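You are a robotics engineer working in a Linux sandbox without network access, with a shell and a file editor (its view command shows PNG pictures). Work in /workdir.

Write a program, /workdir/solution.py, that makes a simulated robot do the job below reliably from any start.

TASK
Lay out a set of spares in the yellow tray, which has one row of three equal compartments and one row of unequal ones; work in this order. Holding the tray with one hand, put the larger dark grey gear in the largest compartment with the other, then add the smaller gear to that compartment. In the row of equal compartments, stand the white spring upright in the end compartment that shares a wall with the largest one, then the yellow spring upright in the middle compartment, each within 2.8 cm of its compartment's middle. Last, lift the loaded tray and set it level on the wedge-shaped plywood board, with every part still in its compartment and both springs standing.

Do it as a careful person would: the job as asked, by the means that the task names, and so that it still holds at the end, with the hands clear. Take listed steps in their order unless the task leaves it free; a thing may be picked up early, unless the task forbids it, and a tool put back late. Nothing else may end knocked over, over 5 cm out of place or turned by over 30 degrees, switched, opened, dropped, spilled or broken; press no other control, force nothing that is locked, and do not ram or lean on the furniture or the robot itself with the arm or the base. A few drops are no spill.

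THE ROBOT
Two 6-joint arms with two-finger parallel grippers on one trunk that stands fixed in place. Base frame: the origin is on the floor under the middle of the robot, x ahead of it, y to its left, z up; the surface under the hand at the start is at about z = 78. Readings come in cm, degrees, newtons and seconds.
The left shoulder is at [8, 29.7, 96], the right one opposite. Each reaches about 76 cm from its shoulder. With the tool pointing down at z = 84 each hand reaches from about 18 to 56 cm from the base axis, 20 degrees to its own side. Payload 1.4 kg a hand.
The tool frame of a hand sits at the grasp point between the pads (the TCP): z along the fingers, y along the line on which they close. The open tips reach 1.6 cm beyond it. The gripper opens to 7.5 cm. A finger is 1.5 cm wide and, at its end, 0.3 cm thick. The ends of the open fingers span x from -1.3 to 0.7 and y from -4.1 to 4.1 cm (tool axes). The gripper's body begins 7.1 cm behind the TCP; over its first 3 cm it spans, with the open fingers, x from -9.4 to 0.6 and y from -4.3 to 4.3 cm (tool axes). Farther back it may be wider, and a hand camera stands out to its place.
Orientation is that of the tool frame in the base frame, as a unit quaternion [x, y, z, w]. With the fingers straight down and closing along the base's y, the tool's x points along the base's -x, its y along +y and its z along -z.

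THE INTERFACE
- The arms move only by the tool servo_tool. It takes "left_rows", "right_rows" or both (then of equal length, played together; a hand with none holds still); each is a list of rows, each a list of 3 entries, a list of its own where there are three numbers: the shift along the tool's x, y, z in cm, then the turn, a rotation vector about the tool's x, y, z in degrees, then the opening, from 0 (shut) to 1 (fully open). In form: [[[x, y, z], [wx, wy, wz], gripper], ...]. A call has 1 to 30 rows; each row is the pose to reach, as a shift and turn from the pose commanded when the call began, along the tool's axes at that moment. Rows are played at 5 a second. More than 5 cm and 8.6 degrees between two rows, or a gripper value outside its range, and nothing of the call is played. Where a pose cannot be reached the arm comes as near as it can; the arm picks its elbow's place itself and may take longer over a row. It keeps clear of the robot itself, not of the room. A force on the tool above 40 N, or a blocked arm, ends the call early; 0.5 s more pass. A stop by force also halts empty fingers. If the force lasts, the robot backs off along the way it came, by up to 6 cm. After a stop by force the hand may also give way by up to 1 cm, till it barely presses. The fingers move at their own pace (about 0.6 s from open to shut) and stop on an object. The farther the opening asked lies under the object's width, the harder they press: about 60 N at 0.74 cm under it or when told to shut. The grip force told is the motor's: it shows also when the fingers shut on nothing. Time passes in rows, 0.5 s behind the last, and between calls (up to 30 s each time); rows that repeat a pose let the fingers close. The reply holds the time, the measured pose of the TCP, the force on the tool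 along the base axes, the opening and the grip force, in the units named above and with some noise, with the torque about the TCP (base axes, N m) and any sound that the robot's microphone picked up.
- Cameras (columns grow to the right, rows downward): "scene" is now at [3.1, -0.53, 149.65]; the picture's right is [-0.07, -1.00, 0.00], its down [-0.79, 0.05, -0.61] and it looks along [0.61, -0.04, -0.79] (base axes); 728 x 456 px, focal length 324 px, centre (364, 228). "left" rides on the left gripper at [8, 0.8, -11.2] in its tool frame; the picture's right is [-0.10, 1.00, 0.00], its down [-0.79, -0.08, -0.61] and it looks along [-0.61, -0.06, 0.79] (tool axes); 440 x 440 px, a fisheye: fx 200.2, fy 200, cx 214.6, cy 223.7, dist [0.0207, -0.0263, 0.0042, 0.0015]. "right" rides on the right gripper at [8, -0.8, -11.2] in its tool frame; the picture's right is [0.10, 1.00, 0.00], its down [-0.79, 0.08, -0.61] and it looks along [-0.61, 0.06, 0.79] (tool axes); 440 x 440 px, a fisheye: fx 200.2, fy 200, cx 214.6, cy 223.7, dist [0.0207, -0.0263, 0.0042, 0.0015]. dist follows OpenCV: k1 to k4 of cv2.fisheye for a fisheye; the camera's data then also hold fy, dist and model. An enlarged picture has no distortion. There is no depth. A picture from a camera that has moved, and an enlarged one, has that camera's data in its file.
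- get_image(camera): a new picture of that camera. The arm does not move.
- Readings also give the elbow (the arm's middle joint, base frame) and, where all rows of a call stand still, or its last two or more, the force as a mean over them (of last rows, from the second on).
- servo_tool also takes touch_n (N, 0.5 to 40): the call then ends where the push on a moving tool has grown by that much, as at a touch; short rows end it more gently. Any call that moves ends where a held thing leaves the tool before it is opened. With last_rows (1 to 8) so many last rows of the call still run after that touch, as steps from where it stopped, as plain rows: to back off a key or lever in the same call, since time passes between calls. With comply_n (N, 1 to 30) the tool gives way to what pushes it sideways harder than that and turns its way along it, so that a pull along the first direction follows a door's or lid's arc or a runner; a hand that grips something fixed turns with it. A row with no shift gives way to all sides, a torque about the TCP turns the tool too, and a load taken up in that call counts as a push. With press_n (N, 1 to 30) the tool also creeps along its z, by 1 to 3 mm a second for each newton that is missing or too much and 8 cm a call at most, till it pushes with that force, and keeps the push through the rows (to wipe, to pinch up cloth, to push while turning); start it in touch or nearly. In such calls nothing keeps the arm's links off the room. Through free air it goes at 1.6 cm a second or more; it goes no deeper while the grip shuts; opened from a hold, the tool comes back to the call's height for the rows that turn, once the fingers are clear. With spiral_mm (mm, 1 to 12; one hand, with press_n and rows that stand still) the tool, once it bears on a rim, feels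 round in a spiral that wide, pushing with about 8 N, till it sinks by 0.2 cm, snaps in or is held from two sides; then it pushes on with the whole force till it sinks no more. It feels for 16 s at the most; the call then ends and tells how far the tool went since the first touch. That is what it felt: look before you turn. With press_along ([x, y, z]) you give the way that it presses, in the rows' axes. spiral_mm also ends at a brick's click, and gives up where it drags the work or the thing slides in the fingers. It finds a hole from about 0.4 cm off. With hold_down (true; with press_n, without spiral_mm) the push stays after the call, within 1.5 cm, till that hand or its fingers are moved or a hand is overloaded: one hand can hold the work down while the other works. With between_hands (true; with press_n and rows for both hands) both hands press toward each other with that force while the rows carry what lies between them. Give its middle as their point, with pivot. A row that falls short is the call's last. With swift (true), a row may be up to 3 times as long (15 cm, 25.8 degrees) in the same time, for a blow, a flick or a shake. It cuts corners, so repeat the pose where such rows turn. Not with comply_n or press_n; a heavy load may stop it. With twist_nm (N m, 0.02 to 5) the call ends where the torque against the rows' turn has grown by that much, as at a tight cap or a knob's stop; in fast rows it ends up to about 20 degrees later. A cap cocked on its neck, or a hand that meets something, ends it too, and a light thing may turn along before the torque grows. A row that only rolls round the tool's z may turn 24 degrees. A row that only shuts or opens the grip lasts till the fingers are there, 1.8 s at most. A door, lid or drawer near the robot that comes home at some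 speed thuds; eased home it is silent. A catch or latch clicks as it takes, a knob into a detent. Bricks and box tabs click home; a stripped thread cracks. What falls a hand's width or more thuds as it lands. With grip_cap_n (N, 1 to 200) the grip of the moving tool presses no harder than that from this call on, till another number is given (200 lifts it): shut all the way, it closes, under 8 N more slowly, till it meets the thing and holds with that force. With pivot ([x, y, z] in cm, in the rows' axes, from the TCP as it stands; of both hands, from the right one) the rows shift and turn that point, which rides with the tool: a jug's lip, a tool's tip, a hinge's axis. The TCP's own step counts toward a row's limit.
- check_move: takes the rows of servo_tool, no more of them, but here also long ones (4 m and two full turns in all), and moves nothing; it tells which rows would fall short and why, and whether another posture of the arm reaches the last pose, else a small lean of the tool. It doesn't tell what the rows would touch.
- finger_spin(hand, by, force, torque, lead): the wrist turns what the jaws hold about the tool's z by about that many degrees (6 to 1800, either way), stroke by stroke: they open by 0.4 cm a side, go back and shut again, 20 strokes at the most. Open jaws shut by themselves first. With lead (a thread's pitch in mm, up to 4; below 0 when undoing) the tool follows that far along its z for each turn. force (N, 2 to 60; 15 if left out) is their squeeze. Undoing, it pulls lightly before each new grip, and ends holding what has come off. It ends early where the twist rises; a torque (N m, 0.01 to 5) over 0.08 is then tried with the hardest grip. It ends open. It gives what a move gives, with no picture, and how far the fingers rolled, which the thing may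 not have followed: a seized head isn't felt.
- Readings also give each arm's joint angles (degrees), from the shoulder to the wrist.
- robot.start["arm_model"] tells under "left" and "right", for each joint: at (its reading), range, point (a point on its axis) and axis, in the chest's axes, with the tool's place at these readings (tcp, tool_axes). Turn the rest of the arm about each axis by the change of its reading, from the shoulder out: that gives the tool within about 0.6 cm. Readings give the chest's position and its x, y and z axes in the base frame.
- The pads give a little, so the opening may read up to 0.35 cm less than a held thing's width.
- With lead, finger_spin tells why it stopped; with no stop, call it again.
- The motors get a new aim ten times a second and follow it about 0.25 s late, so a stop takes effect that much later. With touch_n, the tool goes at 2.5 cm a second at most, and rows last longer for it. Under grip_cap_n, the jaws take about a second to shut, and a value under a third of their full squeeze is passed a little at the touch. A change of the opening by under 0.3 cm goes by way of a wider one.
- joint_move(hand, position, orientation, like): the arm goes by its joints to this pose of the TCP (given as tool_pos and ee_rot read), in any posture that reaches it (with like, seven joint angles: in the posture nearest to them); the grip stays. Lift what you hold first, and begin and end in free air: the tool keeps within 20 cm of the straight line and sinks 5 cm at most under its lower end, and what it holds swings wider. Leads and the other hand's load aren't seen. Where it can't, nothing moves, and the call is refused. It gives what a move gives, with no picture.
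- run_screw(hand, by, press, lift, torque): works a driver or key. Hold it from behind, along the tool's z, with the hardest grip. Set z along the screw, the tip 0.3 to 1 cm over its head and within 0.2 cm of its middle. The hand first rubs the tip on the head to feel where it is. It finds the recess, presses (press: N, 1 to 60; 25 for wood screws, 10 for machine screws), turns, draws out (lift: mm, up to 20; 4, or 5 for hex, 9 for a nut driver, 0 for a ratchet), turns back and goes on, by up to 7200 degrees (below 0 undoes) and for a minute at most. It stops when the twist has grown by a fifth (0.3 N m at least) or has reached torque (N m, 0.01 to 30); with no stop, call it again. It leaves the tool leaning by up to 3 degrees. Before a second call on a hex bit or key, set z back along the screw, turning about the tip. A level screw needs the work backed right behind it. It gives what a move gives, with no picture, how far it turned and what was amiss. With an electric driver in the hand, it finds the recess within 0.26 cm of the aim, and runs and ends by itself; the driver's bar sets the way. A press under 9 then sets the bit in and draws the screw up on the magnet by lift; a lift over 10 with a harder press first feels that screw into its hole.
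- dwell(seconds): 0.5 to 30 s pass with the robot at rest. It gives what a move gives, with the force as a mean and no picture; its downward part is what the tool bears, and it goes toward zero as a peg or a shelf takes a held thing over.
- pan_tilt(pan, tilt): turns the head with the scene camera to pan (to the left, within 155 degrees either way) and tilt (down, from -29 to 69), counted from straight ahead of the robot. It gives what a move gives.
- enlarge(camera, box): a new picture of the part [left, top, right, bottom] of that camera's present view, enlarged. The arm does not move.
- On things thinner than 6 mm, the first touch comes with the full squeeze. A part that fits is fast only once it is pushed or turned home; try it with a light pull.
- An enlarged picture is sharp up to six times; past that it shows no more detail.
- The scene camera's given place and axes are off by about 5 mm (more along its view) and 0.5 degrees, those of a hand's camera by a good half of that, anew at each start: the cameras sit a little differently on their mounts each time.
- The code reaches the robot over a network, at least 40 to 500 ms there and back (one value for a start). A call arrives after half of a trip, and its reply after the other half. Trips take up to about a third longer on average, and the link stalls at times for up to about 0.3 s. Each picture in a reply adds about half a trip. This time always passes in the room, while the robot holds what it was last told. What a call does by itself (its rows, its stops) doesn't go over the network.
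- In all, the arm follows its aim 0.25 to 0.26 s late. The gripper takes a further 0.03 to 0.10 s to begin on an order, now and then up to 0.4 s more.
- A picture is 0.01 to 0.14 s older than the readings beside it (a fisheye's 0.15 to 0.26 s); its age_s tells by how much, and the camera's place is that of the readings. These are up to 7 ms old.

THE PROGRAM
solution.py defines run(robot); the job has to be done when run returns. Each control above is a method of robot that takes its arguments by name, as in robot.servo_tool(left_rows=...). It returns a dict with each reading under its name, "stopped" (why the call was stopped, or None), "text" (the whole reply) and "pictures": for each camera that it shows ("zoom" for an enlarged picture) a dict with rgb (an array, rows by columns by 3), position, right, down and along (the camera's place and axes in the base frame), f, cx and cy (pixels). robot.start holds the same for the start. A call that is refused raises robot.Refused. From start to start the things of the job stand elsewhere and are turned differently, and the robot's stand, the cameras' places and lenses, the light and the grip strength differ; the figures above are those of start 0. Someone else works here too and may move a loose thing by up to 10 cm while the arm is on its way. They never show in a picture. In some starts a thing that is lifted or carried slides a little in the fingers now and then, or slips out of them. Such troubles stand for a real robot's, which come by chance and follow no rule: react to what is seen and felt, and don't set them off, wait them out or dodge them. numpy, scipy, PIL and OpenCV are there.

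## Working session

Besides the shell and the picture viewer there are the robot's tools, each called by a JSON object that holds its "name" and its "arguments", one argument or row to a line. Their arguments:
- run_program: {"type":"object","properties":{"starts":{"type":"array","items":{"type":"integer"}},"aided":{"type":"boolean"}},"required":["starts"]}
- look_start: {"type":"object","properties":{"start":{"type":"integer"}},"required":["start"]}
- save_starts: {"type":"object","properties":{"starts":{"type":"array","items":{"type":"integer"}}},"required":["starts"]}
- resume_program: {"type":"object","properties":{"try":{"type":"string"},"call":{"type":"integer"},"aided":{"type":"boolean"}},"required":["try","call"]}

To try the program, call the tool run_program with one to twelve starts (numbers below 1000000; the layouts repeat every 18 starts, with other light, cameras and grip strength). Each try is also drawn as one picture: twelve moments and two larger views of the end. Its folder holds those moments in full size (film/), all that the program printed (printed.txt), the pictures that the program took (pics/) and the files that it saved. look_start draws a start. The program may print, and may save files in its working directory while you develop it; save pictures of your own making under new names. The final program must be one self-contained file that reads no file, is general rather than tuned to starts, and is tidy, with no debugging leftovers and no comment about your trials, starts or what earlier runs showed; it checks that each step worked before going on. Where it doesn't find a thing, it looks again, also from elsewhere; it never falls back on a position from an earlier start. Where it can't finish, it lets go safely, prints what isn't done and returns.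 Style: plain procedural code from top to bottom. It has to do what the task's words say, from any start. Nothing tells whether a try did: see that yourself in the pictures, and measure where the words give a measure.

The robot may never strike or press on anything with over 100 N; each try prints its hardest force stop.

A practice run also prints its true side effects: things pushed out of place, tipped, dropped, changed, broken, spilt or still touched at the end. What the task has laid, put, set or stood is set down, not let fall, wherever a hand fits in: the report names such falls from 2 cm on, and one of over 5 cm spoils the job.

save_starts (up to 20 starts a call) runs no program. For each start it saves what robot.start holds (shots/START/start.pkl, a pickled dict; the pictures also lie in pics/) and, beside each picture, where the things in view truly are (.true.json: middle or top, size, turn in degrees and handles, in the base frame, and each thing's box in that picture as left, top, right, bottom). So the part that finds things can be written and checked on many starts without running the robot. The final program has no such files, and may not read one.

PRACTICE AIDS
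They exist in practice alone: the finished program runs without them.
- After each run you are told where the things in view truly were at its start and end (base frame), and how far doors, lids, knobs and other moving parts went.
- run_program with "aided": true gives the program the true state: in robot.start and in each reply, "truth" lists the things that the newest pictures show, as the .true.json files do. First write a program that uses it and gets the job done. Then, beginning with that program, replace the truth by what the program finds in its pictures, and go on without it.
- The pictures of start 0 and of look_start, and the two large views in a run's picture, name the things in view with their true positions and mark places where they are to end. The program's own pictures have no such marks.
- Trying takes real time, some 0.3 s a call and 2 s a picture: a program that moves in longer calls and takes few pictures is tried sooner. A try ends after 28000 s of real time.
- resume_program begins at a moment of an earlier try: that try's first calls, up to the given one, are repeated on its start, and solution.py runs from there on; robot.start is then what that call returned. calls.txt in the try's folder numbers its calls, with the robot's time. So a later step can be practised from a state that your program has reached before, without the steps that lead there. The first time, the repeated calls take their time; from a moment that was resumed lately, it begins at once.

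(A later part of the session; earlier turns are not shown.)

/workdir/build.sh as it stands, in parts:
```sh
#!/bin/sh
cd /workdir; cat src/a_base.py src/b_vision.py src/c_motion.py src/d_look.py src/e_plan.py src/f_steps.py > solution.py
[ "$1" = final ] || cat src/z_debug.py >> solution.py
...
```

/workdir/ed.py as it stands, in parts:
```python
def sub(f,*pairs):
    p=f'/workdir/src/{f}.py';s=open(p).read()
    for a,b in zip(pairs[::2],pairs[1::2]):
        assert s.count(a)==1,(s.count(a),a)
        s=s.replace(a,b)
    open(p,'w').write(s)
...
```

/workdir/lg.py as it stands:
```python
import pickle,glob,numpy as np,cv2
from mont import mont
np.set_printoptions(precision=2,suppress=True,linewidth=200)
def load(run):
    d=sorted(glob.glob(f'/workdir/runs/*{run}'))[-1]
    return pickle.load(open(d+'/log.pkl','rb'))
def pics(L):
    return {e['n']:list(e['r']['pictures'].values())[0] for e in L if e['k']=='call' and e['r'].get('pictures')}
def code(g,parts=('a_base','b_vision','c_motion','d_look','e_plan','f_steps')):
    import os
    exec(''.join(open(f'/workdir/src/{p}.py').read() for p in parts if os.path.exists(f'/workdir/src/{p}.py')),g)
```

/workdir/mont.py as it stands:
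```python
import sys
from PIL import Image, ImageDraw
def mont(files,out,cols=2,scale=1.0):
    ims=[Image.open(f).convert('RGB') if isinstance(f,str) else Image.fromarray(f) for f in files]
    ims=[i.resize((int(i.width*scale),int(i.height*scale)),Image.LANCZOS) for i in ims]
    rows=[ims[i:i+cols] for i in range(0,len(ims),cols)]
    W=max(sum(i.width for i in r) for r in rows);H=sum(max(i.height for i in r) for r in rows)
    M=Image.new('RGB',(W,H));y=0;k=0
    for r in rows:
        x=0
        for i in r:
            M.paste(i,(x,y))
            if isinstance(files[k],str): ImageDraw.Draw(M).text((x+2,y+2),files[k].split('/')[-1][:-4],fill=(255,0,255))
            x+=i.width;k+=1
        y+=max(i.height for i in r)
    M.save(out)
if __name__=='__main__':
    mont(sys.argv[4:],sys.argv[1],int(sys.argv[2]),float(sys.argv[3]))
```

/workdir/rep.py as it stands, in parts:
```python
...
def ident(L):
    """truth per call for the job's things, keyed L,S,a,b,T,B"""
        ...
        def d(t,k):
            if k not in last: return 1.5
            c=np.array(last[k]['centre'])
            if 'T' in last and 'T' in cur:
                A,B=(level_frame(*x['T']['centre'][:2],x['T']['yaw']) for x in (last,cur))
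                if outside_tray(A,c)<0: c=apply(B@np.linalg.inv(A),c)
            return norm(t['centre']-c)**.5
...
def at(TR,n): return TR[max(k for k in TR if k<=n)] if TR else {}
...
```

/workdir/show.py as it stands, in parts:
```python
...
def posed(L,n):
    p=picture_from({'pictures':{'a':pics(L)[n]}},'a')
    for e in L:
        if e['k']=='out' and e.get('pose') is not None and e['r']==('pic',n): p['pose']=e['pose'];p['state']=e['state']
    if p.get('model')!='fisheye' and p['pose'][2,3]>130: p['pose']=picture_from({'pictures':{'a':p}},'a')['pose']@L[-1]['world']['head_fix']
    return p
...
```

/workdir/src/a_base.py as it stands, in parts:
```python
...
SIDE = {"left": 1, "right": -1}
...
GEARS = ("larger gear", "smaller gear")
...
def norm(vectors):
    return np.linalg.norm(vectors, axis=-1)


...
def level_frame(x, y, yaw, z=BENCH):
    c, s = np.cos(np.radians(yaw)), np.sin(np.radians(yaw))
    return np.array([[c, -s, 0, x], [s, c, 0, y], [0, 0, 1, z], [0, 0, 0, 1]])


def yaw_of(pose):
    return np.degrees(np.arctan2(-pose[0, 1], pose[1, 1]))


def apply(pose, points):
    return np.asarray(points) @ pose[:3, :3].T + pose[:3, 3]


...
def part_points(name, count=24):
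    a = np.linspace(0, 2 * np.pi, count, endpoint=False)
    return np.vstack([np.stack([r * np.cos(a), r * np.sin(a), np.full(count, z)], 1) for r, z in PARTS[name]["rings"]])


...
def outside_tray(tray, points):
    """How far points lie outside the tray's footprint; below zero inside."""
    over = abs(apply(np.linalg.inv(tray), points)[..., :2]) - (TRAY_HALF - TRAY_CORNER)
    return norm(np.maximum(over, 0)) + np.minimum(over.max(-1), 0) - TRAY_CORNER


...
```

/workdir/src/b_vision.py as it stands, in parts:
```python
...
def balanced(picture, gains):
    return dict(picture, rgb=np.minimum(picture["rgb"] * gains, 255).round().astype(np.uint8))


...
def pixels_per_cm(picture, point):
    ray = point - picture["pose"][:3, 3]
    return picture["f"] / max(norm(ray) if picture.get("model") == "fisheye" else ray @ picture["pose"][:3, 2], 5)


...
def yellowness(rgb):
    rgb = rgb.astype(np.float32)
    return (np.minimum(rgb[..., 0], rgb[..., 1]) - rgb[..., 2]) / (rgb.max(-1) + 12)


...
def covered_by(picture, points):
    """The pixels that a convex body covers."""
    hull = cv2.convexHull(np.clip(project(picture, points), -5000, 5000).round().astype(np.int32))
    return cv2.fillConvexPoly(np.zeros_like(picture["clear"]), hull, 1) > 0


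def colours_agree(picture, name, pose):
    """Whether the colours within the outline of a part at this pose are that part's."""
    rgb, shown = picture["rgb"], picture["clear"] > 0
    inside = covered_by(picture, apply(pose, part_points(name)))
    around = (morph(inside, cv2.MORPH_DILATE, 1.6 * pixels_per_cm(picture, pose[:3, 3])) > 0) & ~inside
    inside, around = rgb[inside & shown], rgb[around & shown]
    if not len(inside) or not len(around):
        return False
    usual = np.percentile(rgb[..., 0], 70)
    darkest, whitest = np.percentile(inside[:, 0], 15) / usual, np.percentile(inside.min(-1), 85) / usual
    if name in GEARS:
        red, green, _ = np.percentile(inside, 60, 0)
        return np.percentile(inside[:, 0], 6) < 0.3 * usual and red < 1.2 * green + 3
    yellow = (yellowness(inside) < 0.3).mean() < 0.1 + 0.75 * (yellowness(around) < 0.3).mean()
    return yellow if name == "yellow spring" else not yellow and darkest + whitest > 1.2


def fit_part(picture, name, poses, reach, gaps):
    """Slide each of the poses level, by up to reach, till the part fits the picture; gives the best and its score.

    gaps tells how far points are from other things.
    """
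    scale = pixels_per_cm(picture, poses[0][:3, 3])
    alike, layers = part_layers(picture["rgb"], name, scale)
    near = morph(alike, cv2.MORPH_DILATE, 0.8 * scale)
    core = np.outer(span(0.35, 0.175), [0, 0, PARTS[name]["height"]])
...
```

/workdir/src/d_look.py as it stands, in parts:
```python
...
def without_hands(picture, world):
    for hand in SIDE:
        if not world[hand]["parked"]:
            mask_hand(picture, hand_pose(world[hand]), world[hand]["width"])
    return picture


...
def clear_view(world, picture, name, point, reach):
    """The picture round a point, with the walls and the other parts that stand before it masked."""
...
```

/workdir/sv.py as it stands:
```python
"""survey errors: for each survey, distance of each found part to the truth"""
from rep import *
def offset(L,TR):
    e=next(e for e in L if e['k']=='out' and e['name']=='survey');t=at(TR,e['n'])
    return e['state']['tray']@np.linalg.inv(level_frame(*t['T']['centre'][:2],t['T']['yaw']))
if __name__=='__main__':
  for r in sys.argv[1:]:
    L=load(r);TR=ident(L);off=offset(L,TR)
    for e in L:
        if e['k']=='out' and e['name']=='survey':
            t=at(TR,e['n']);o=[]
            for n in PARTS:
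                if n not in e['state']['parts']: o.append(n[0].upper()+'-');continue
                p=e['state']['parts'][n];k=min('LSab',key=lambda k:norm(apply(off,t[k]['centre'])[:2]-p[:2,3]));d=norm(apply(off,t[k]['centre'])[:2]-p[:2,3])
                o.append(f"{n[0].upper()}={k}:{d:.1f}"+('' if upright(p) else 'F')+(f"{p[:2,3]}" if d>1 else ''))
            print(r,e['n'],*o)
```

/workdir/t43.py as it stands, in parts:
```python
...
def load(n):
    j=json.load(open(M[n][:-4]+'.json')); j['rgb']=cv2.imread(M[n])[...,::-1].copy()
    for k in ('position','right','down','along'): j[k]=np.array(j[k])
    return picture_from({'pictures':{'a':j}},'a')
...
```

```bash
cd /workdir && cat rep.py; cat mk.py; cat tp.py
```

```text
"""compact report of aided runs: python3 rep.py RUNPREFIX [starts]"""
from lg import *;import sys,re,os
code(globals())
def ident(L):
    """truth per call for the job's things, keyed L,S,a,b,T,B"""
    out={};last={}
    for e in L:
        if e['k'] not in('call','start') or not e['r'].get('truth'): continue
        cur={};sp=[]
        for t in e['r']['truth']:
            if 'centre' not in t: continue
            if 'pinion' in t['name']: cur['L' if max(t['size'][:2])>2.3 else 'S']=t
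            elif t['name']=='parts tray': cur['T']=t
            elif 'plyw' in t['name']: cur['B']=t
            elif 'shock spring' in t['name']: sp.append(t)
        def d(t,k):
            if k not in last: return 1.5
            c=np.array(last[k]['centre'])
            if 'T' in last and 'T' in cur:
                A,B=(level_frame(*x['T']['centre'][:2],x['T']['yaw']) for x in (last,cur))
                if outside_tray(A,c)<0: c=apply(B@np.linalg.inv(A),c)
            return norm(t['centre']-c)**.5
        if len(sp)==2: cur['a'],cur['b']=sp if d(sp[0],'a')+d(sp[1],'b')<=d(sp[1],'a')+d(sp[0],'b') else sp[::-1]
        elif sp: cur[min('ab',key=lambda k:d(sp[0],k))]=sp[0]
        last.update(cur);out[e.get('n',0)]=dict(last)
    return out
def at(TR,n): return TR[max(k for k in TR if k<=n)] if TR else {}
def verdict(t):
    if 'T' not in t: return ''
    T=level_frame(*t['T']['centre'][:2],t['T']['yaw']);o=[]
    for k in 'LSab':
        p=apply(np.linalg.inv(T),t[k]['centre']);o.append(f"{k}({p[0]:.1f},{p[1]:.1f}"+(f",t{t[k]['tilt']}" if t[k]['tilt'] else '')+")")
    p=apply(np.linalg.inv(level_frame(*t['B']['centre'][:2],t['B']['yaw'])),t['T']['centre'])
    return ' '.join(o)+f" T({p[0]:.1f},{p[1]:.1f},z{p[2]:.1f},t{t['T']['tilt']})"
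def line(L):
    o=[];TR=ident(L);depth=[]
    for e in L:
        n=e.get('name')
        if e['k']=='in':
            depth.append(n)
            if n=='survey': o.append('|')
            if n=='pick_up': o.append(f"{e['a'][2][0].upper()}{e['a'][1][0]}@{e['n']}")
            if n=='set_down': o.append('>')
            if n=='grip_tray': o.append(f"{'T' if 'move_tray' in depth else 'H'}{e['a'][1][0]}@{e['n']}")
        if e['k'] in('out','err'): depth.pop()
        if e['k']=='out' and 'survey' not in depth:
            if n in('see_part','fit_tray','see_held_part') and e['r']: o.append(f"{e['r'][1]*100:.0f}")
            if n=='register' and e['r'] is None: o.append('noreg')
            if n=='set_fingers' and e['a'][2]==0: o.append(f"w{e['state'][e['a'][1]]['width']:.2f}")
        if e['k']=='err' and (not o or not o[-1].startswith('!')): o.append(f"!{e['n']}:{e['e'][8:110]}")
        if e['k']=='call' and any('out of reach' in k for k in e['r']): o.append(f"short@{e['n']}")
    return ' '.join(o)+'\n   => '+verdict(at(TR,1e9))
if __name__=='__main__':
    for d in sorted(glob.glob(f'runs/{sys.argv[1]}_start*'),key=lambda d:int(d.split('start')[1])):
        s=d.split('start')[1]
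        if len(sys.argv)>2 and s not in sys.argv[2:]: continue
        print(s,line(pickle.load(open(d+'/log.pkl','rb'))))
"""cache perception cases of aided runs: python3 mk.py run..."""
from show import *
from sv import offset
for run_ in sys.argv[1:]:
    run_=os.path.basename(run_)
    L=load(run_);TR=ident(L);W=dict(L[-1]['world']);P=pics(L);off=offset(L,TR);seen=set();C=[];W.pop('mottle',0);W['clutter']=W['clutter'].astype(np.float32)
    e=next(e for e in L if e['k']=='out' and e['name']=='survey' and SPRINGS[1] in e['state']['parts']);t=at(TR,e['n'])
    ky=min('ab',key=lambda k:norm(apply(off,t[k]['centre'])-e['state']['parts'][SPRINGS[1]][:3,3]))
    key=dict(zip(PARTS,['L','S','ab'.replace(ky,''),ky]))
    def true(k): return {n:(apply(off,at(TR,k)[key[n]]['centre']),at(TR,k)[key[n]]['tilt']) for n in PARTS}
    for i,e in enumerate(L):
        if e['k']=='in' and e['name']=='see_part':
            n=e['a'][1][1] if isinstance(e['a'][1],tuple) else e['a'][1][0][1]
            if P[n]['position'][2]<130:
                w=dict(W,**e['state']);p=without_hands(posed(L,n),w);p.pop('state',0)
                C.append(dict(kind='hand',tag=f"{run_[1:3]}/{run_[9:]}:{n}",w=w,p=p,name=e['a'][2],args=e['a'][3:],true=true(e['n'])))
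        if e['k']=='in' and e['name']=='find_parts':
            sig=str([at(TR,e['n'])[k]['centre'] for k in 'LSab'])
            if sig in seen: continue
            seen.add(sig)
            C.append(dict(kind='survey',tag=f"{run_[1:3]}/{run_[9:]}:{e['n']}",w=dict(W,**e['state']),tiles=[posed(L,a[1]) for a in e['a'][1]],cl=posed(L,e['a'][2][1]),true=true(e['n'])))
    pickle.dump(C,open(f'ds/{run_}.pkl','wb'))
"""perception harness on ds/*.pkl: python3 tp.py [s|h] [pattern]"""
import os;os.environ['OMP_NUM_THREADS']='1'
from rep import *
from show import crop
import time,collections,multiprocessing as mp
cv2.setNumThreads(0)
def snap(p,n,pose,sc,tag):
    c=pose[:3,3];im,o,k=crop((p['rgb']*(.75+.25*p['clear'][...,None])).astype(np.uint8),project(p,c),min(250,int(4*pixels_per_cm(p,c))),200)
    for q in project(p,outline(p,apply(pose,part_points(n)),28)[0]): cv2.circle(im,tuple(((q+.5-o)*k).astype(int).tolist()),1,(255,0,0),-1)
    cv2.putText(im,f'{tag} {n[0].upper()}{sc*100:.0f}',(3,14),0,.5,(255,0,255),1);return (sc if tag[-1]=='x' else 1.1-sc),tag.split(':')[0]+n+str(tag[-1]=='x'),im
def right(c,n,pose,tol=.7):
    t,tilt=c['true'][n];return norm(pose[:2,3]-t[:2])<tol and (n in GEARS or upright(pose)==(not 15<tilt<165))
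def one(f):
    R=[];IMS=[];S=[];rng=np.random.default_rng(0)
    for c in pickle.load(open(f,'rb')):
        if c['kind'][0] not in sys.argv[1]: continue
        w=c['w'];w['earlier']={}
        if c['kind']=='hand':
            n=c['name'];p=c['p']
            if p.get('model')=='fisheye': continue
            pose,sc=see_part(w,p,n,*c['args']);there=norm(c['true'][n][0][:2]-c['args'][0][:2])<2;ok=right(c,n,pose)
            if there and (sc<.55 or not ok) or not there and sc>.3: IMS.append(snap(p,n,pose,sc,c['tag']+('' if there else 'x')))
            R.append(('hand',n,bool(there),sc*(ok or not there)))
        else:
            fits=[];g=find_parts.__globals__;sp=g['see_part']
            def spy(w,p,n,*a): r=sp(w,p,n,*a);fits.append((n,*r,p));return r
            g['see_part']=spy;t0=time.time()
            w['parts']={};[find_parts(w,c['tiles'],c['cl'],{}) for _ in 'ab'];g['see_part']=sp;S.append(time.time()-t0)
            for n in PARTS:
                ok=[f for f in fits if f[0]==n and right(c,n,f[1])];no=[f for f in fits if f[0]==n and not right(c,n,f[1],1.5)]
                good=n in w['parts'] and right(c,n,w['parts'][n]);a=max(ok,key=lambda f:f[2],default=None);b=max(no,key=lambda f:f[2])
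                R+=[('head',n,True,a[2] if a else 0),('head',n,False,b[2])]
                if not good: print('WRONG',c['tag'],n)
                if b[2]>.5: IMS.append(snap(b[3],n,b[1],b[2],c['tag']+'x'))
                if a and a[2]<.6: IMS.append(snap(a[3],n,a[1],a[2],c['tag']))
                if not a: t=c['true'][n][0];IMS.append(snap(best_picture(c['tiles'],t),n,frame(t),0,c['tag']+'?'))
    return R,IMS,S
if __name__=='__main__':
    with mp.Pool(2) as P: out=P.map(one,sorted(glob.glob(f"ds/{sys.argv[2] if len(sys.argv)>2 else ''}*.pkl")),1)
    R,IMS,S=(sum((o[i] for o in out),[]) for i in range(3))
    for k in sorted({r[:2] for r in R}):
        print(*k,'true',*[f'{s*100:.0f}' for s in sorted(r[3] for r in R if r[:3]==(*k,True))[:8]],'| false',*[f'{s*100:.0f}' for s in sorted((r[3] for r in R if r[:3]==(*k,False)),reverse=True)[:8]])
    if S: print('cpu',np.mean(S).round(1),np.max(S).round(1))
    print(len(IMS),'pictures')
    D={}
    for sc,k,im in sorted(IMS,key=lambda x:-x[0]): D.setdefault(k,im)
    if D: mont(list(D.values())[:18],'v/a.png',6,1)
```

```bash
cd /workdir && cat > t50.py <<'E'
from show import *
L=load('036_start39');TR=ident(L)
for n in range(155,182):
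    t=at(TR,n)
    T=level_frame(*t['T']['centre'][:2],t['T']['yaw'])
    c=[e for e in L if e['k']=='call' and e['n']==n][0]
    print(n,c['name'],np.round(apply(np.linalg.inv(T),t['L']['centre']),2),t['L']['tilt'],c['r'].get('left_gripper_width'),c['r'].get('stopped'))
for e in L:
    if e['k']=='out' and e['name']=='see_part' and 160<e['n']<183 and e['a'][2]=='larger gear':
        print(e['n'],e['a'][1],np.round(e['a'][3],1),e['a'][4],np.round(apply(np.linalg.inv(e['state']['tray']),e['r'][0][:3,3]),2),round(e['r'][1],2))
    if e['k']=='out' and e['name']=='survey' and e['n']>170:
        print(e['n'],{k:np.round(apply(np.linalg.inv(e['state']['tray']),v[:3,3]),1) for k,v in e['state']['parts'].items()}, np.round(e['state']['tray'][:3,3],1), yaw_of(e['state']['tray']).round())
E
python3 t50.py; python3 show.py 036_start39:167,181,161,155
```

```text
155 enlarge [15.44  0.63  1.  ] 137 None None
156 servo_tool [15.44  0.63  1.  ] 137 2.58 None
157 servo_tool [15.44  0.63  5.1 ] 137 2.58 None
158 servo_tool [10.69 -1.58  5.1 ] 141 2.58 None
159 get_image [10.69 -1.58  5.1 ] 141 None None
160 servo_tool [ 5.34 -4.29  5.3 ] 147 2.58 None
161 get_image [ 5.34 -4.29  5.3 ] 147 None None
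162 servo_tool [ 5.04 -4.24  4.5 ] 147 2.58 None
163 servo_tool [ 4.81 -4.4   1.6 ] 147 2.58 None
164 servo_tool [ 4.74 -4.19  1.4 ] 136 3.38 None
165 servo_tool [ 4.74 -4.19  1.4 ] 136 3.38 None
166 get_image [ 4.74 -4.19  1.4 ] 136 None None
167 enlarge [ 4.74 -4.19  1.4 ] 136 None None
168 servo_tool [ 4.74 -4.19  1.4 ] 136 3.38 None
169 servo_tool [ 4.74 -4.19  1.4 ] 136 3.38 None
170 servo_tool [ 4.74 -4.19  1.4 ] 136 3.38 None
171 joint_move [ 4.74 -4.19  1.4 ] 136 3.38 None
172 servo_tool [ 4.74 -4.19  1.3 ] 136 3.38 None
173 servo_tool [ 4.74 -4.19  1.3 ] 136 3.38 None
174 servo_tool [ 4.74 -4.19  1.3 ] 136 3.38 None
175 servo_tool [ 4.74 -4.19  1.3 ] 136 3.38 None
176 servo_tool [ 4.74 -4.19  1.3 ] 136 3.38 None
177 joint_move [ 4.74 -4.19  1.3 ] 136 3.38 None
178 enlarge [ 4.74 -4.19  1.3 ] 136 None None
179 enlarge [ 4.74 -4.19  1.3 ] 136 None None
180 enlarge [ 4.74 -4.19  1.3 ] 136 None None
181 enlarge [ 4.74 -4.19  1.3 ] 136 None None
167 ('pic', 167) [49.2  5.3 79.1] 0.9 [ 4.66 -4.83  1.1 ] 0.0
181 ('pic', 181) [49.5  5.  79.1] 0.8 [ 4.44 -4.53  1.1 ] 0.0
181 ('pic', 181) [48.3  4.2 78. ] 2.8 [ 4.44 -4.53  1.1 ] 0.0
181 ('pic', 181) [49.5 -1.9 78. ] 2.8 [-2.25 -3.15  1.1 ] 0.0
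181 ('pic', 181) [50.2 -5.9 78. ] 2.8 [-6.14 -5.2   1.1 ] 0.0
181 ('pic', 181) [41.9  4.3 78. ] 2.8 [5.25 3.15 1.1 ] 0.0
181 ('pic', 181) [42.9 -0.9 78. ] 2.8 [0.   3.15 1.1 ] 0.0
181 ('pic', 181) [43.8 -6.  78. ] 2.8 [-3.5   0.72  1.1 ] 0.0
181 ('pic', 180) [59.5 11.5 79.1] 0.8 [  9.12 -15.45   0.75] 0.46
181 ('pic', 180) [59.8 11.5 78. ] 1.2 [  9.12 -15.45   0.75] 0.46
181 ('pic', 179) [ 70.  -50.3  79.1] 0.8 [-53.57 -14.73   0.75] 0.44
181 ('pic', 179) [ 69.5 -49.5  78. ] 1.2 [-53.57 -14.73   0.75] 0.44
181 ('pic', 180) [38.3  2.7 78. ] 1.2 [3.02 7.24 0.75] 0.0
181 ('pic', 180) [39.6 -7.3 79.1] 0.8 [-5.67  7.48  0.75] 0.21
181 ('pic', 180) [40.3 -7.3 78. ] 1.2 [-5.67  7.48  0.75] 0.21
181 ('pic', 178) [50.3 76.2 79.1] 0.8 [ 74.5  -18.01   0.75] 0.31
181 ('pic', 178) [50.5 75.8 78. ] 1.2 [ 74.5  -18.01   0.75] 0.31
181 ('pic', 178) [55.7 75.8 78. ] 1.2 [ 73.14 -23.22   0.75] 0.0
181 ('pic', 180) [59.8 11.5 78. ] 1.2 [  9.1  -15.77   0.75] 0.0
181 {'yellow spring': array([12.2, -9.4,  2.2]), 'smaller gear': array([  9.1, -16. ,   0.8]), 'white spring': array([ 18.8, -14.7,   2.2]), 'larger gear': array([-53.6, -14.7,   0.8])} [46.  -0.3 78. ] 100.0
185 {'yellow spring': array([12.2, -9.4,  2.2]), 'smaller gear': array([  9.1, -16. ,   0.8]), 'white spring': array([ 18.8, -14.7,   2.2]), 'larger gear': array([-53.6, -14.7,   0.8])} [46.  -0.3 78. ] 100.0
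189 {'yellow spring': array([12.2, -9.4,  2.2]), 'smaller gear': array([  9.1, -16. ,   0.8]), 'white spring': array([ 18.8, -14.7,   2.2]), 'larger gear': array([-53.6, -14.7,   0.8])} [46.  -0.3 78. ] 100.0
193 {'yellow spring': array([12.2, -9.4,  2.2]), 'smaller gear': array([  9.1, -16. ,   0.8]), 'white spring': array([ 18.8, -14.7,   2.2]), 'larger gear': array([-53.6, -14.6,   0.8])} [46.  -0.3 78. ] 100.0
197 {'yellow spring': array([12.2, -9.4,  2.2]), 'smaller gear': array([  9.1, -16. ,   0.8]), 'white spring': array([ 18.8, -14.7,   2.2]), 'larger gear': array([-53.6, -14.7,   0.8])} [46.  -0.3 78. ] 100.0
201 {'yellow spring': array([12.2, -9.4,  2.2]), 'smaller gear': array([  9.1, -16. ,   0.8]), 'white spring': array([ 18.8, -14.7,   2.2]), 'larger gear': array([-53.6, -14.7,   0.8])} [46.  -0.3 78. ] 100.0
205 {'yellow spring': array([12.2, -9.4,  2.2]), 'smaller gear': array([  9.1, -16. ,   0.8]), 'white spring': array([ 18.8, -14.7,   2.2]), 'larger gear': array([-53.6, -14.7,   0.8])} [46.  -0.3 78. ] 100.0
209 {'yellow spring': array([12.2, -9.4,  2.2]), 'smaller gear': array([  9.1, -16. ,   0.8]), 'white spring': array([ 18.8, -14.7,   2.2]), 'larger gear': array([-53.6, -14.7,   0.8])} [46.  -0.3 78. ] 100.0
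```

View /workdir/v/a.png

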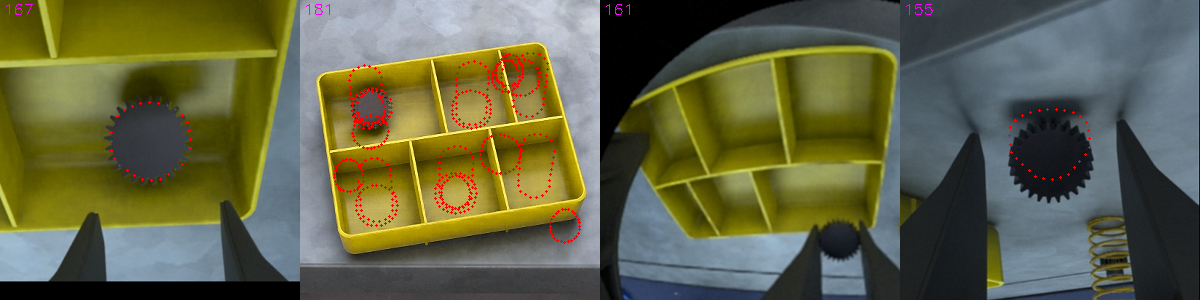

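```bash
cd /workdir && cat lg.py; ls ds | wc -l; ls ds | tr '\n' ' ' | cut -c1-3000; du -sh ds runs; df -h . | tail -1; nproc
```

```text
import pickle,glob,numpy as np,cv2
from mont import mont
np.set_printoptions(precision=2,suppress=True,linewidth=200)
def load(run):
    d=sorted(glob.glob(f'/workdir/runs/*{run}'))[-1]
    return pickle.load(open(d+'/log.pkl','rb'))
def pics(L):
    return {e['n']:list(e['r']['pictures'].values())[0] for e in L if e['k']=='call' and e['r'].get('pictures')}
def code(g,parts=('a_base','b_vision','c_motion','d_look','e_plan','f_steps')):
    import os
    exec(''.join(open(f'/workdir/src/{p}.py').read() for p in parts if os.path.exists(f'/workdir/src/{p}.py')),g)
41
009_start0.pkl 009_start16.pkl 009_start3.pkl 010_start1.pkl 010_start2.pkl 010_start4.pkl 010_start5.pkl 010_start6.pkl 010_start7.pkl 011_start11.pkl 011_start12.pkl 011_start13.pkl 011_start8.pkl 011_start9.pkl 012_start10.pkl 012_start8.pkl 012_start9.pkl 013_start10.pkl 013_start11.pkl 013_start12.pkl 013_start13.pkl 013_start14.pkl 013_start15.pkl 014_start15.pkl 014_start16.pkl 014_start17.pkl 014_start18.pkl 014_start19.pkl 014_start20.pkl 016_start15.pkl 016_start17.pkl 016_start19.pkl 016_start21.pkl 016_start22.pkl 016_start23.pkl 017_start24.pkl 017_start25.pkl 017_start26.pkl 017_start27.pkl 017_start28.pkl 017_start29.pkl 
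1.3G	ds
9.7G	runs
/dev/vda        252G   13G   69G  16% /
2
```

```bash
cd /workdir && ls runs/*/log.pkl | sed 's/runs\///;s/_start.*//' | uniq -c | tr '\n' ';'; cat sv.py | head -30; cat > t51.py <<'E'
"""gear colour features for all logged fits"""
import os;os.environ['OMP_NUM_THREADS']='1'
from show import *
from sv import offset
import multiprocessing as mp
cv2.setNumThreads(0)
def one(f):
    try:
        L=pickle.load(open(f,'rb'));TR=ident(L)
        if not TR: return []
        W=dict(L[-1]['world']);P=pics(L);off=offset(L,TR)
    except Exception as e: return []
    R=[];fits=[];seen=set()
    for e in L:
        if e['k']=='in' and e['name']=='see_part': fits=[];st=e['state']
        if e['k']=='out' and e['name']=='fit_part': fits.append(e['r'])
        if e['k']=='out' and e['name']=='see_part' and e['a'][2] in GEARS and e['a'][4]<=1 and fits:
            n=e['a'][1][1];name=e['a'][2]
            pose,raw=max([(p,s*(1 if i==0 else .82)) for i,(p,s) in enumerate(fits)],key=lambda x:x[1])
            if raw<.3: continue
            hand=P[n]['position'][2]<130
            sig=(name,hand,tuple(np.round(pose[:2,3]/1.0).astype(int)))
            if sig in seen and not hand: continue
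            seen.add(sig)
            w=dict(W,**st);p=posed(L,n)
            g=np.ones(3)
            if hand:
                h=min(SIDE,key=lambda h:norm(w[h]['read'][:3,3]-P[n]['position']));g=w[h].get('gains',g)
            elif st.get('gains') is not None: g=st['gains']
            p=without_hands(balanced(p,g),w);v=clear_view(w,p,name,pose[:3,3],1.4*e['a'][4]+4)
            t=at(TR,e['n']);d={k:norm(apply(off,t[k]['centre'])[:2]-pose[:2,3]) for k in 'LS' if k in t}
            k='L' if name==GEARS[0] else 'S'
            v={k:(x.copy() if isinstance(x,np.ndarray) else x) for k,x in v.items() if k!='state'}
            s=min(1,28/pixels_per_cm(v,pose[:3,3]))
            if s<1:
                v['rgb']=cv2.resize(v['rgb'],None,fx=s,fy=s,interpolation=cv2.INTER_NEAREST);v['clear']=cv2.resize(v['clear'],None,fx=s,fy=s,interpolation=cv2.INTER_NEAREST)
                for q in('f','fy','cx','cy'):
                    if q in v: v[q]=v[q]*s
            R.append(dict(tag=f"{f.split('/')[1].replace('_start','/')[1:]}:{n}",name=name,pose=pose,raw=raw,final=e['r'][1],hand=hand,same=d.get(k,9)<.9,any=min(d.values())<1.3,tilt=t[k]['tilt'] if k in t else -1,tray=outside_tray(w['tray'],pose[:3,3])<0,v=v,bal=bool((g!=1).any())))
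    return R
if __name__=='__main__':
    fs=[f for f in sorted(glob.glob('runs/*/log.pkl')) if int(f.split('/')[1][:3])>=18]
    with mp.Pool(2) as P: out=P.map(one,fs,1)
    R=sum(out,[]);pickle.dump(R,open('gearfits.pkl','wb'));print(len(R))
E
time python3 t51.py
```

```text
      2 004;      2 005;      9 006;      1 007;      1 008;      3 009;      6 010;      6 011;      4 012;      6 013;      6 014;      6 016;      6 017;      6 022;     10 023;      9 033;      1 035;      6 036;"""survey errors: for each survey, distance of each found part to the truth"""
from rep import *
def offset(L,TR):
    e=next(e for e in L if e['k']=='out' and e['name']=='survey');t=at(TR,e['n'])
    return e['state']['tray']@np.linalg.inv(level_frame(*t['T']['centre'][:2],t['T']['yaw']))
if __name__=='__main__':
  for r in sys.argv[1:]:
    L=load(r);TR=ident(L);off=offset(L,TR)
    for e in L:
        if e['k']=='out' and e['name']=='survey':
            t=at(TR,e['n']);o=[]
            for n in PARTS:
                if n not in e['state']['parts']: o.append(n[0].upper()+'-');continue
                p=e['state']['parts'][n];k=min('LSab',key=lambda k:norm(apply(off,t[k]['centre'])[:2]-p[:2,3]));d=norm(apply(off,t[k]['centre'])[:2]-p[:2,3])
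                o.append(f"{n[0].upper()}={k}:{d:.1f}"+('' if upright(p) else 'F')+(f"{p[:2,3]}" if d>1 else ''))
            print(r,e['n'],*o)
766
real	0m10.430s
user	0m16.001s
sys	0m2.946s
```

```bash
cd /workdir && sed -i 's/>=18\]/>=12]/' t51.py && time python3 t51.py && cat > t52.py <<'E'
from show import *
R=pickle.load(open('gearfits.pkl','rb'))
def feats(r):
    v,name,pose=r['v'],r['name'],r['pose']
    rgb,shown=v['rgb'],v['clear']>0
    ins=covered_by(v,apply(pose,part_points(name)))
    inside=rgb[ins&shown].astype(float)
    if not len(inside): return None
    usual=np.percentile(rgb[...,0],70)
    red,green,blue=np.percentile(inside,60,0)
    return np.percentile(inside[:,0],6)/usual,np.percentile(inside[:,0],50)/usual,(red-3)/green,np.median(yellowness(inside))
for r in R: r['f']=feats(r)
R=[r for r in R if r['f']]
for hand in(0,1):
  for tray in(0,1):
    T=[r for r in R if r['same'] and r['hand']==hand and r['tray']==tray]
    F=[r for r in R if not r['any'] and r['hand']==hand and r['tray']==tray]
    print('hand',hand,'tray',tray,len(T),len(F))
    print('  true p6',np.sort([r['f'][0] for r in T])[::-1][:10],'p50',np.sort([r['f'][1] for r in T])[::-1][:6],'raw',np.sort([r['raw'] for r in T])[:10])
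    for r in sorted(F,key=lambda r:-r['raw'])[:14]: print('  false',r['tag'],r['name'][0],round(r['raw'],2),np.array(r['f']),r['pose'][:2,3].round(),r['bal'])
E
python3 t52.py
```

```text
1418
hand 0 tray 0 147 208
  true p6 [0.22 0.18 0.17 0.16 0.15 0.14 0.14 0.13 0.13 0.13] p50 [0.79 0.78 0.77 0.76 0.76 0.75] raw [0.55 0.61 0.68 0.68 0.7  0.73 0.73 0.73 0.75 0.75]
  false 36/167:7 s 0.98 [0.56 1.05 2.11 0.  ] [ 50. -76.] True
  false 12/11:7 s 0.89 [ 0.    0.45  0.89 -0.15] [57. 20.] False
  false 36/167:7 l 0.88 [0.52 1.04 2.   0.  ] [ 50. -76.] True
  false 12/11:209 l 0.87 [ 0.    0.74  0.93 -0.13] [39. -5.] False
  false 12/11:7 l 0.86 [ 0.    0.72  0.93 -0.13] [39. -4.] False
  false 13/10:5 l 0.53 [ 0.1   0.29  0.87 -0.2 ] [55. 51.] False
  false 17/28:220 s 0.53 [ 0.09  0.58  0.92 -0.12] [ 59. -11.] False
  false 16/21:101 l 0.52 [ 0.    0.08  0.45 -0.32] [ 72. -50.] False
  false 33/170:7 s 0.52 [0.52 0.97 1.86 0.  ] [ 67. -59.] True
  false 23/36:6 l 0.52 [0.47 1.01 1.94 0.02] [ 67. -61.] False
  false 16/19:6 l 0.52 [ 0.    0.04  0.3  -0.25] [ 68. -57.] False
  false 33/154:6 l 0.51 [ 0.    0.38  0.89 -0.17] [56. 51.] True
  false 17/24:7 l 0.51 [ 0.    0.02  0.14 -0.2 ] [ 65. -50.] False
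  false 16/23:5 l 0.51 [ 0.05  0.45  0.88 -0.19] [62. 35.] False
hand 0 tray 1 166 91
  true p6 [0.38 0.19 0.18 0.17 0.17 0.16 0.16 0.15 0.15 0.15] p50 [0.9  0.86 0.8  0.79 0.78 0.77] raw [0.44 0.48 0.49 0.51 0.54 0.57 0.57 0.57 0.58 0.59]
  false 22/25:462 l 0.71 [0.48 0.93 1.04 0.1 ] [46.  7.] False
  false 33/202:190 l 0.63 [0.47 0.96 0.96 0.08] [ 48. -19.] True
  false 13/15:217 l 0.6 [0.52 0.94 0.95 0.02] [ 60. -31.] False
  false 17/28:220 l 0.59 [0.41 1.01 0.99 0.06] [49.  2.] False
  false 22/27:289 l 0.58 [0.4  0.94 1.   0.11] [50.  4.] False
  false 22/27:382 l 0.58 [0.41 0.86 1.01 0.14] [ 58. -22.] False
  false 36/194:217 s 0.57 [0.4  0.97 0.96 0.06] [ 39. -33.] True
  false 17/28:339 l 0.56 [0.42 0.86 0.99 0.08] [ 54. -12.] False
  false 16/23:199 l 0.56 [0.54 0.96 0.98 0.09] [ 56. -29.] False
  false 23/38:262 l 0.56 [0.4  0.84 0.98 0.11] [ 53. -44.] False
  false 23/51:274 s 0.54 [0.33 0.49 1.01 0.65] [ 55. -36.] False
  false 13/15:248 l 0.54 [0.53 0.91 0.96 0.06] [ 57. -46.] False
  false 16/21:251 l 0.54 [0.47 0.87 0.95 0.09] [ 55. -40.] False
  false 33/119:226 l 0.53 [0.51 0.95 0.97 0.05] [ 45. -30.] True
hand 1 tray 0 457 9
  true p6 [0.27 0.17 0.15 0.14 0.14 0.13 0.13 0.12 0.12 0.12] p50 [0.71 0.69 0.61 0.56 0.46 0.45] raw [0.42 0.46 0.46 0.49 0.54 0.58 0.58 0.59 0.59 0.59]
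  false 12/11:189 l 0.95 [ 0.07  0.27  0.81 -0.12] [39. -4.] False
  false 12/11:193 l 0.85 [ 0.06  0.36  0.82 -0.11] [38. -4.] False
  false 17/26:103 l 0.66 [ 0.    0.05  0.3  -0.36] [ 64. -53.] False
  false 12/11:241 l 0.57 [ 0.07  0.28  0.83 -0.13] [38. -4.] False
  false 17/26:107 l 0.49 [ 0.03  0.09  0.42 -0.4 ] [ 64. -53.] False
  false 17/26:283 l 0.46 [ 0.26  0.84  0.85 -0.19] [58. 19.] False
  false 22/28:171 l 0.45 [ 0.09  0.4   0.85 -0.12] [38. 18.] False
  false 22/31:134 s 0.44 [ 0.54  1.22  2.39 -0.01] [51. 38.] False
  false 12/11:244 l 0.33 [ 0.09  0.5   0.84 -0.13] [38. -3.] False
hand 1 tray 1 108 1
  true p6 [0.39 0.27 0.26 0.25 0.24 0.21 0.2  0.18 0.17 0.16] p50 [0.84 0.84 0.77 0.75 0.68 0.59] raw [0.32 0.37 0.41 0.41 0.41 0.42 0.44 0.44 0.45 0.46]
  false 12/8:78 l 0.41 [0.07 0.25 0.95 0.36] [51.  8.] False
real	0m14.578s
user	0m24.494s
sys	0m2.540s
```

```bash
cd /workdir && cat >> t52.py <<'E'
print('--- upside down')
U=sorted([r for r in R if r['same'] and r['tilt']>60],key=lambda r:-r['f'][0])
print(len(U))
for r in U[:14]: print(r['tag'],r['name'][0],r['hand'],r['tray'],r['tilt'],round(r['raw'],2),np.array(r['f']))
print('--- newly accepted false')
for r in sorted([r for r in R if not r['any'] and r['f'][0]>=.3 and r['f'][2]<1.2 and r['f'][1]<.8],key=lambda r:-r['raw'])[:20]: print(r['tag'],r['name'][0],r['hand'],r['tray'],round(r['raw'],2),np.array(r['f']))
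ims=[]
for r in U[:18]:
    im=cv2.resize(r['v']['rgb'],(200,200));cv2.putText(im,r['tag'],(3,14),0,.5,(255,0,255),1);ims.append(im)
mont(ims,'v/a.png',6,1)
E
python3 t52.py | sed -n '/upside/,$p'
```

```text
--- upside down
57
36/39:167 l True True 136 0.92 [ 0.39  0.46  0.93 -0.04]
36/39:181 l False True 136 0.68 [ 0.38  0.54  0.99 -0.01]
36/39:151 l True False 137 0.66 [ 0.27  0.38  0.93 -0.09]
17/26:131 l True True 137 0.91 [0.27 0.29 0.96 0.28]
17/26:202 l True True 137 0.87 [0.25 0.31 0.96 0.33]
17/26:283 l True True 137 0.85 [0.24 0.32 0.98 0.38]
22/25:142 s False False 90 0.61 [ 0.22  0.56  1.01 -0.06]
22/30:136 l False True 180 0.72 [ 0.19  0.73  0.84 -0.25]
22/26:344 l False True 180 0.91 [ 0.18  0.6   0.91 -0.17]
22/25:171 s True True 90 0.72 [0.18 0.33 1.   0.44]
22/26:90 l False True 180 0.73 [ 0.17  0.59  0.9  -0.17]
36/39:155 l True False 137 0.7 [ 0.17  0.22  0.8  -0.14]
22/30:195 l False True 180 0.49 [ 0.16  0.73  0.84 -0.25]
17/25:230 s False True 90 0.82 [0.16 0.39 1.07 0.1 ]
--- newly accepted false
23/51:274 s False True 0.54 [0.33 0.49 1.01 0.65]
23/51:274 l False True 0.48 [0.32 0.49 1.01 0.65]
23/38:262 s False True 0.46 [0.37 0.76 0.98 0.12]
22/31:453 s False True 0.42 [0.37 0.48 1.   0.79]
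12/10:6 s False False 0.39 [ 0.39  0.52  0.74 -0.42]
13/10:6 s False False 0.39 [ 0.37  0.52  0.74 -0.42]
13/10:38 s False False 0.38 [ 0.38  0.52  0.75 -0.42]
23/40:6 s False False 0.38 [ 0.37  0.51  0.73 -0.43]
22/31:323 s False True 0.38 [0.31 0.5  1.06 0.7 ]
22/31:323 l False True 0.36 [0.32 0.53 1.07 0.71]
33/119:226 s False True 0.35 [0.3  0.55 1.07 0.58]
22/31:453 l False True 0.35 [0.37 0.56 1.09 0.73]
33/123:255 s False True 0.35 [0.32 0.48 1.09 0.68]
22/31:403 l False True 0.35 [0.34 0.56 1.09 0.72]
17/25:229 l False True 0.35 [0.37 0.79 1.04 0.08]
16/21:249 l False False 0.35 [ 0.32  0.47  1.04 -0.27]
33/170:178 s False True 0.34 [0.38 0.48 1.06 0.64]
17/26:6 l False False 0.34 [ 0.33  0.48  1.09 -0.26]
22/31:461 l False True 0.34 [0.36 0.54 1.09 0.72]
22/31:236 s False True 0.33 [0.3  0.55 1.1  0.68]
```

View /workdir/v/a.png

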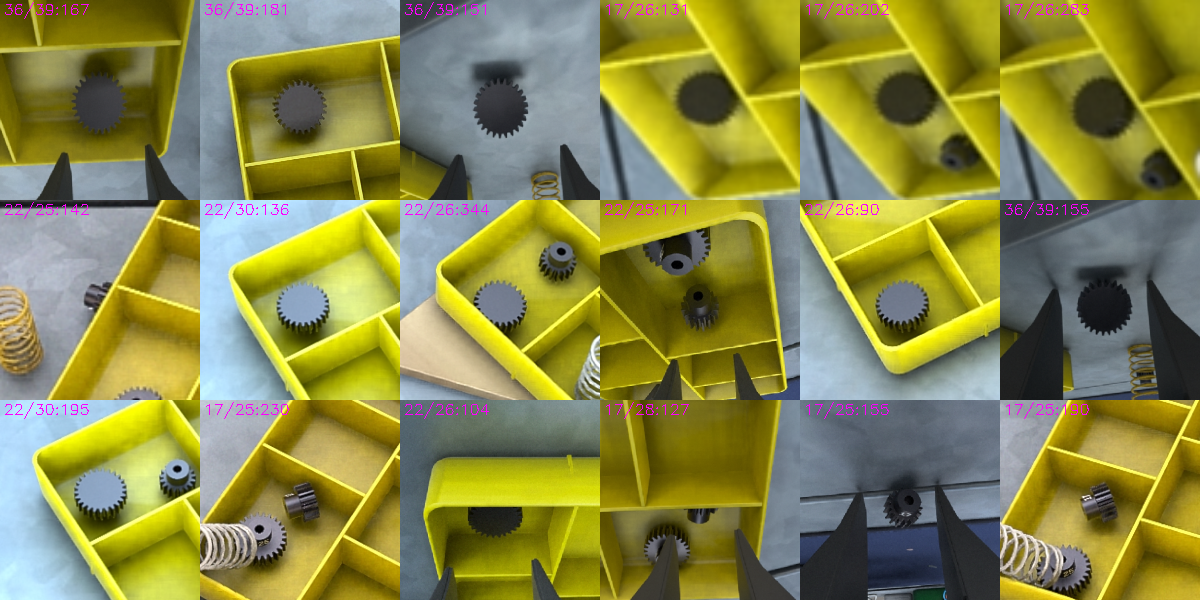

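```bash
cd /workdir && cp -r src src_bak_0650 && cat > t53.py <<'E'
from ed import *
sub('src/b_vision.py','''        red, green, _ = np.percentile(inside, 60, 0)
        return np.percentile(inside[:, 0], 6) < 0.3 * usual and red < 1.2 * green + 3
''','''        red, green, blue = np.percentile(inside, 60, 0)
        dark_flank, grey_face = np.percentile(inside[:, 0], 6) < 0.3 * usual, red < min(0.75 * usual, 1.6 * blue)
        return (dark_flank or grey_face) and red < 1.2 * green + 3
''')
E
cat ed.py | head -20; python3 t53.py; cat > t54.py <<'E'
from show import *
R=pickle.load(open('gearfits.pkl','rb'))
old={};exec(open('src_bak_0650/a_base.py').read()+open('src_bak_0650/b_vision.py').read(),old)
for r in sorted(R,key=lambda r:-r['raw']):
    a,b=old['colours_agree'](r['v'],r['name'],r['pose']),colours_agree(r['v'],r['name'],r['pose'])
    if a!=b or r['same'] and not b: print(r['tag'],r['name'][0],'true' if r['same'] else 'other gear' if r['any'] else 'FALSE',round(r['raw'],2),a,b,r['pose'][:2,3].round())
E
python3 t54.py
```

```text
def sub(f,*pairs):
    p=f'/workdir/src/{f}.py';s=open(p).read()
    for a,b in zip(pairs[::2],pairs[1::2]):
        assert s.count(a)==1,(s.count(a),a)
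        s=s.replace(a,b)
    open(p,'w').write(s)
def fn(f,text,after=None):
    """replace (or insert after `after`) the top-level function(s) in text"""
    import re
    p=f'/workdir/src/{f}.py';s=open(p).read()
    def where(name):
        a=s.find(f'\ndef {name}(')
        if a<0: return None
        m=re.search(r'\n\n\n(?=\S)',s[a+1:]);return a+1,(a+1+m.start() if m else len(s.rstrip('\n')))
    for t in re.split(r'\n\n\n(?=def )',text.strip('\n')):
        name=re.match(r'def (\w+)',t).group(1);w=where(name)
        if w: s=s[:w[0]]+t+s[w[1]:]
        else:
            w=where(after);s=s[:w[1]]+'\n\n\n'+t+s[w[1]:]
        after=name
36/39:167 l true 0.92 False False [50.  5.]
36/39:181 l true 0.68 False False [50.  5.]Traceback (most recent call last):
  File "/workdir/t53.py", line 2, in <module>
    sub('src/b_vision.py','''        red, green, _ = np.percentile(inside, 60, 0)
    ~~~^^^^^^^^^^^^^^^^^^^^^^^^^^^^^^^^^^^^^^^^^^^^^^^^^^^^^^^^^^^^^^^^^^^^^^^^^^
            return np.percentile(inside[:, 0], 6) < 0.3 * usual and red < 1.2 * green + 3
            ^^^^^^^^^^^^^^^^^^^^^^^^^^^^^^^^^^^^^^^^^^^^^^^^^^^^^^^^^^^^^^^^^^^^^^^^^^^^^
    ...<2 lines>...
            return (dark_flank or grey_face) and red < 1.2 * green + 3
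            ^^^^^^^^^^^^^^^^^^^^^^^^^^^^^^^^^^^^^^^^^^^^^^^^^^^^^^^^^^
    ''')
    ^^^^
  File "/workdir/ed.py", line 2, in sub
    p=f'/workdir/src/{f}.py';s=open(p).read()
                               ~~~~^^^
FileNotFoundError: [Errno 2] No such file or directory: '/workdir/src/src/b_vision.py.py'
```

```bash
cd /workdir && sed -i "s#'src/b_vision.py'#'b_vision'#" t53.py && python3 t53.py && python3 t54.py
```

```text
36/39:167 l true 0.92 False True [50.  5.]
36/39:181 l true 0.68 False True [50.  5.]
12/10:6 s FALSE 0.39 False True [ 65. -45.]
13/10:6 s FALSE 0.39 False True [ 65. -45.]
13/10:38 s FALSE 0.38 False True [ 65. -46.]
23/40:6 s FALSE 0.38 False True [ 71. -50.]
16/21:249 l FALSE 0.35 False True [ 73. -41.]
36/39:181 s other gear 0.34 False True [49.  5.]
17/26:6 l FALSE 0.34 False True [ 66. -44.]
23/40:6 l FALSE 0.33 False True [ 72. -45.]
13/14:202 l FALSE 0.33 False True [ 71. -50.]
16/21:6 l FALSE 0.33 False True [ 73. -40.]
23/38:5 l FALSE 0.32 False True [70. 41.]
36/38:6 l FALSE 0.32 False True [70. 41.]
16/22:199 l FALSE 0.32 False True [ 71. -45.]
36/500006:6 l FALSE 0.31 False True [71. 41.]
17/27:237 l FALSE 0.31 False True [49.  9.]
35/500006:222 l FALSE 0.31 False True [72. 41.]
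35/500006:6 l FALSE 0.31 False True [71. 41.]
36/500006:224 s FALSE 0.31 False True [71. 41.]
36/39:193 s FALSE 0.3 False True [48.  5.]
35/500006:6 s FALSE 0.3 False True [71. 41.]
36/38:6 s FALSE 0.3 False True [70. 41.]
```

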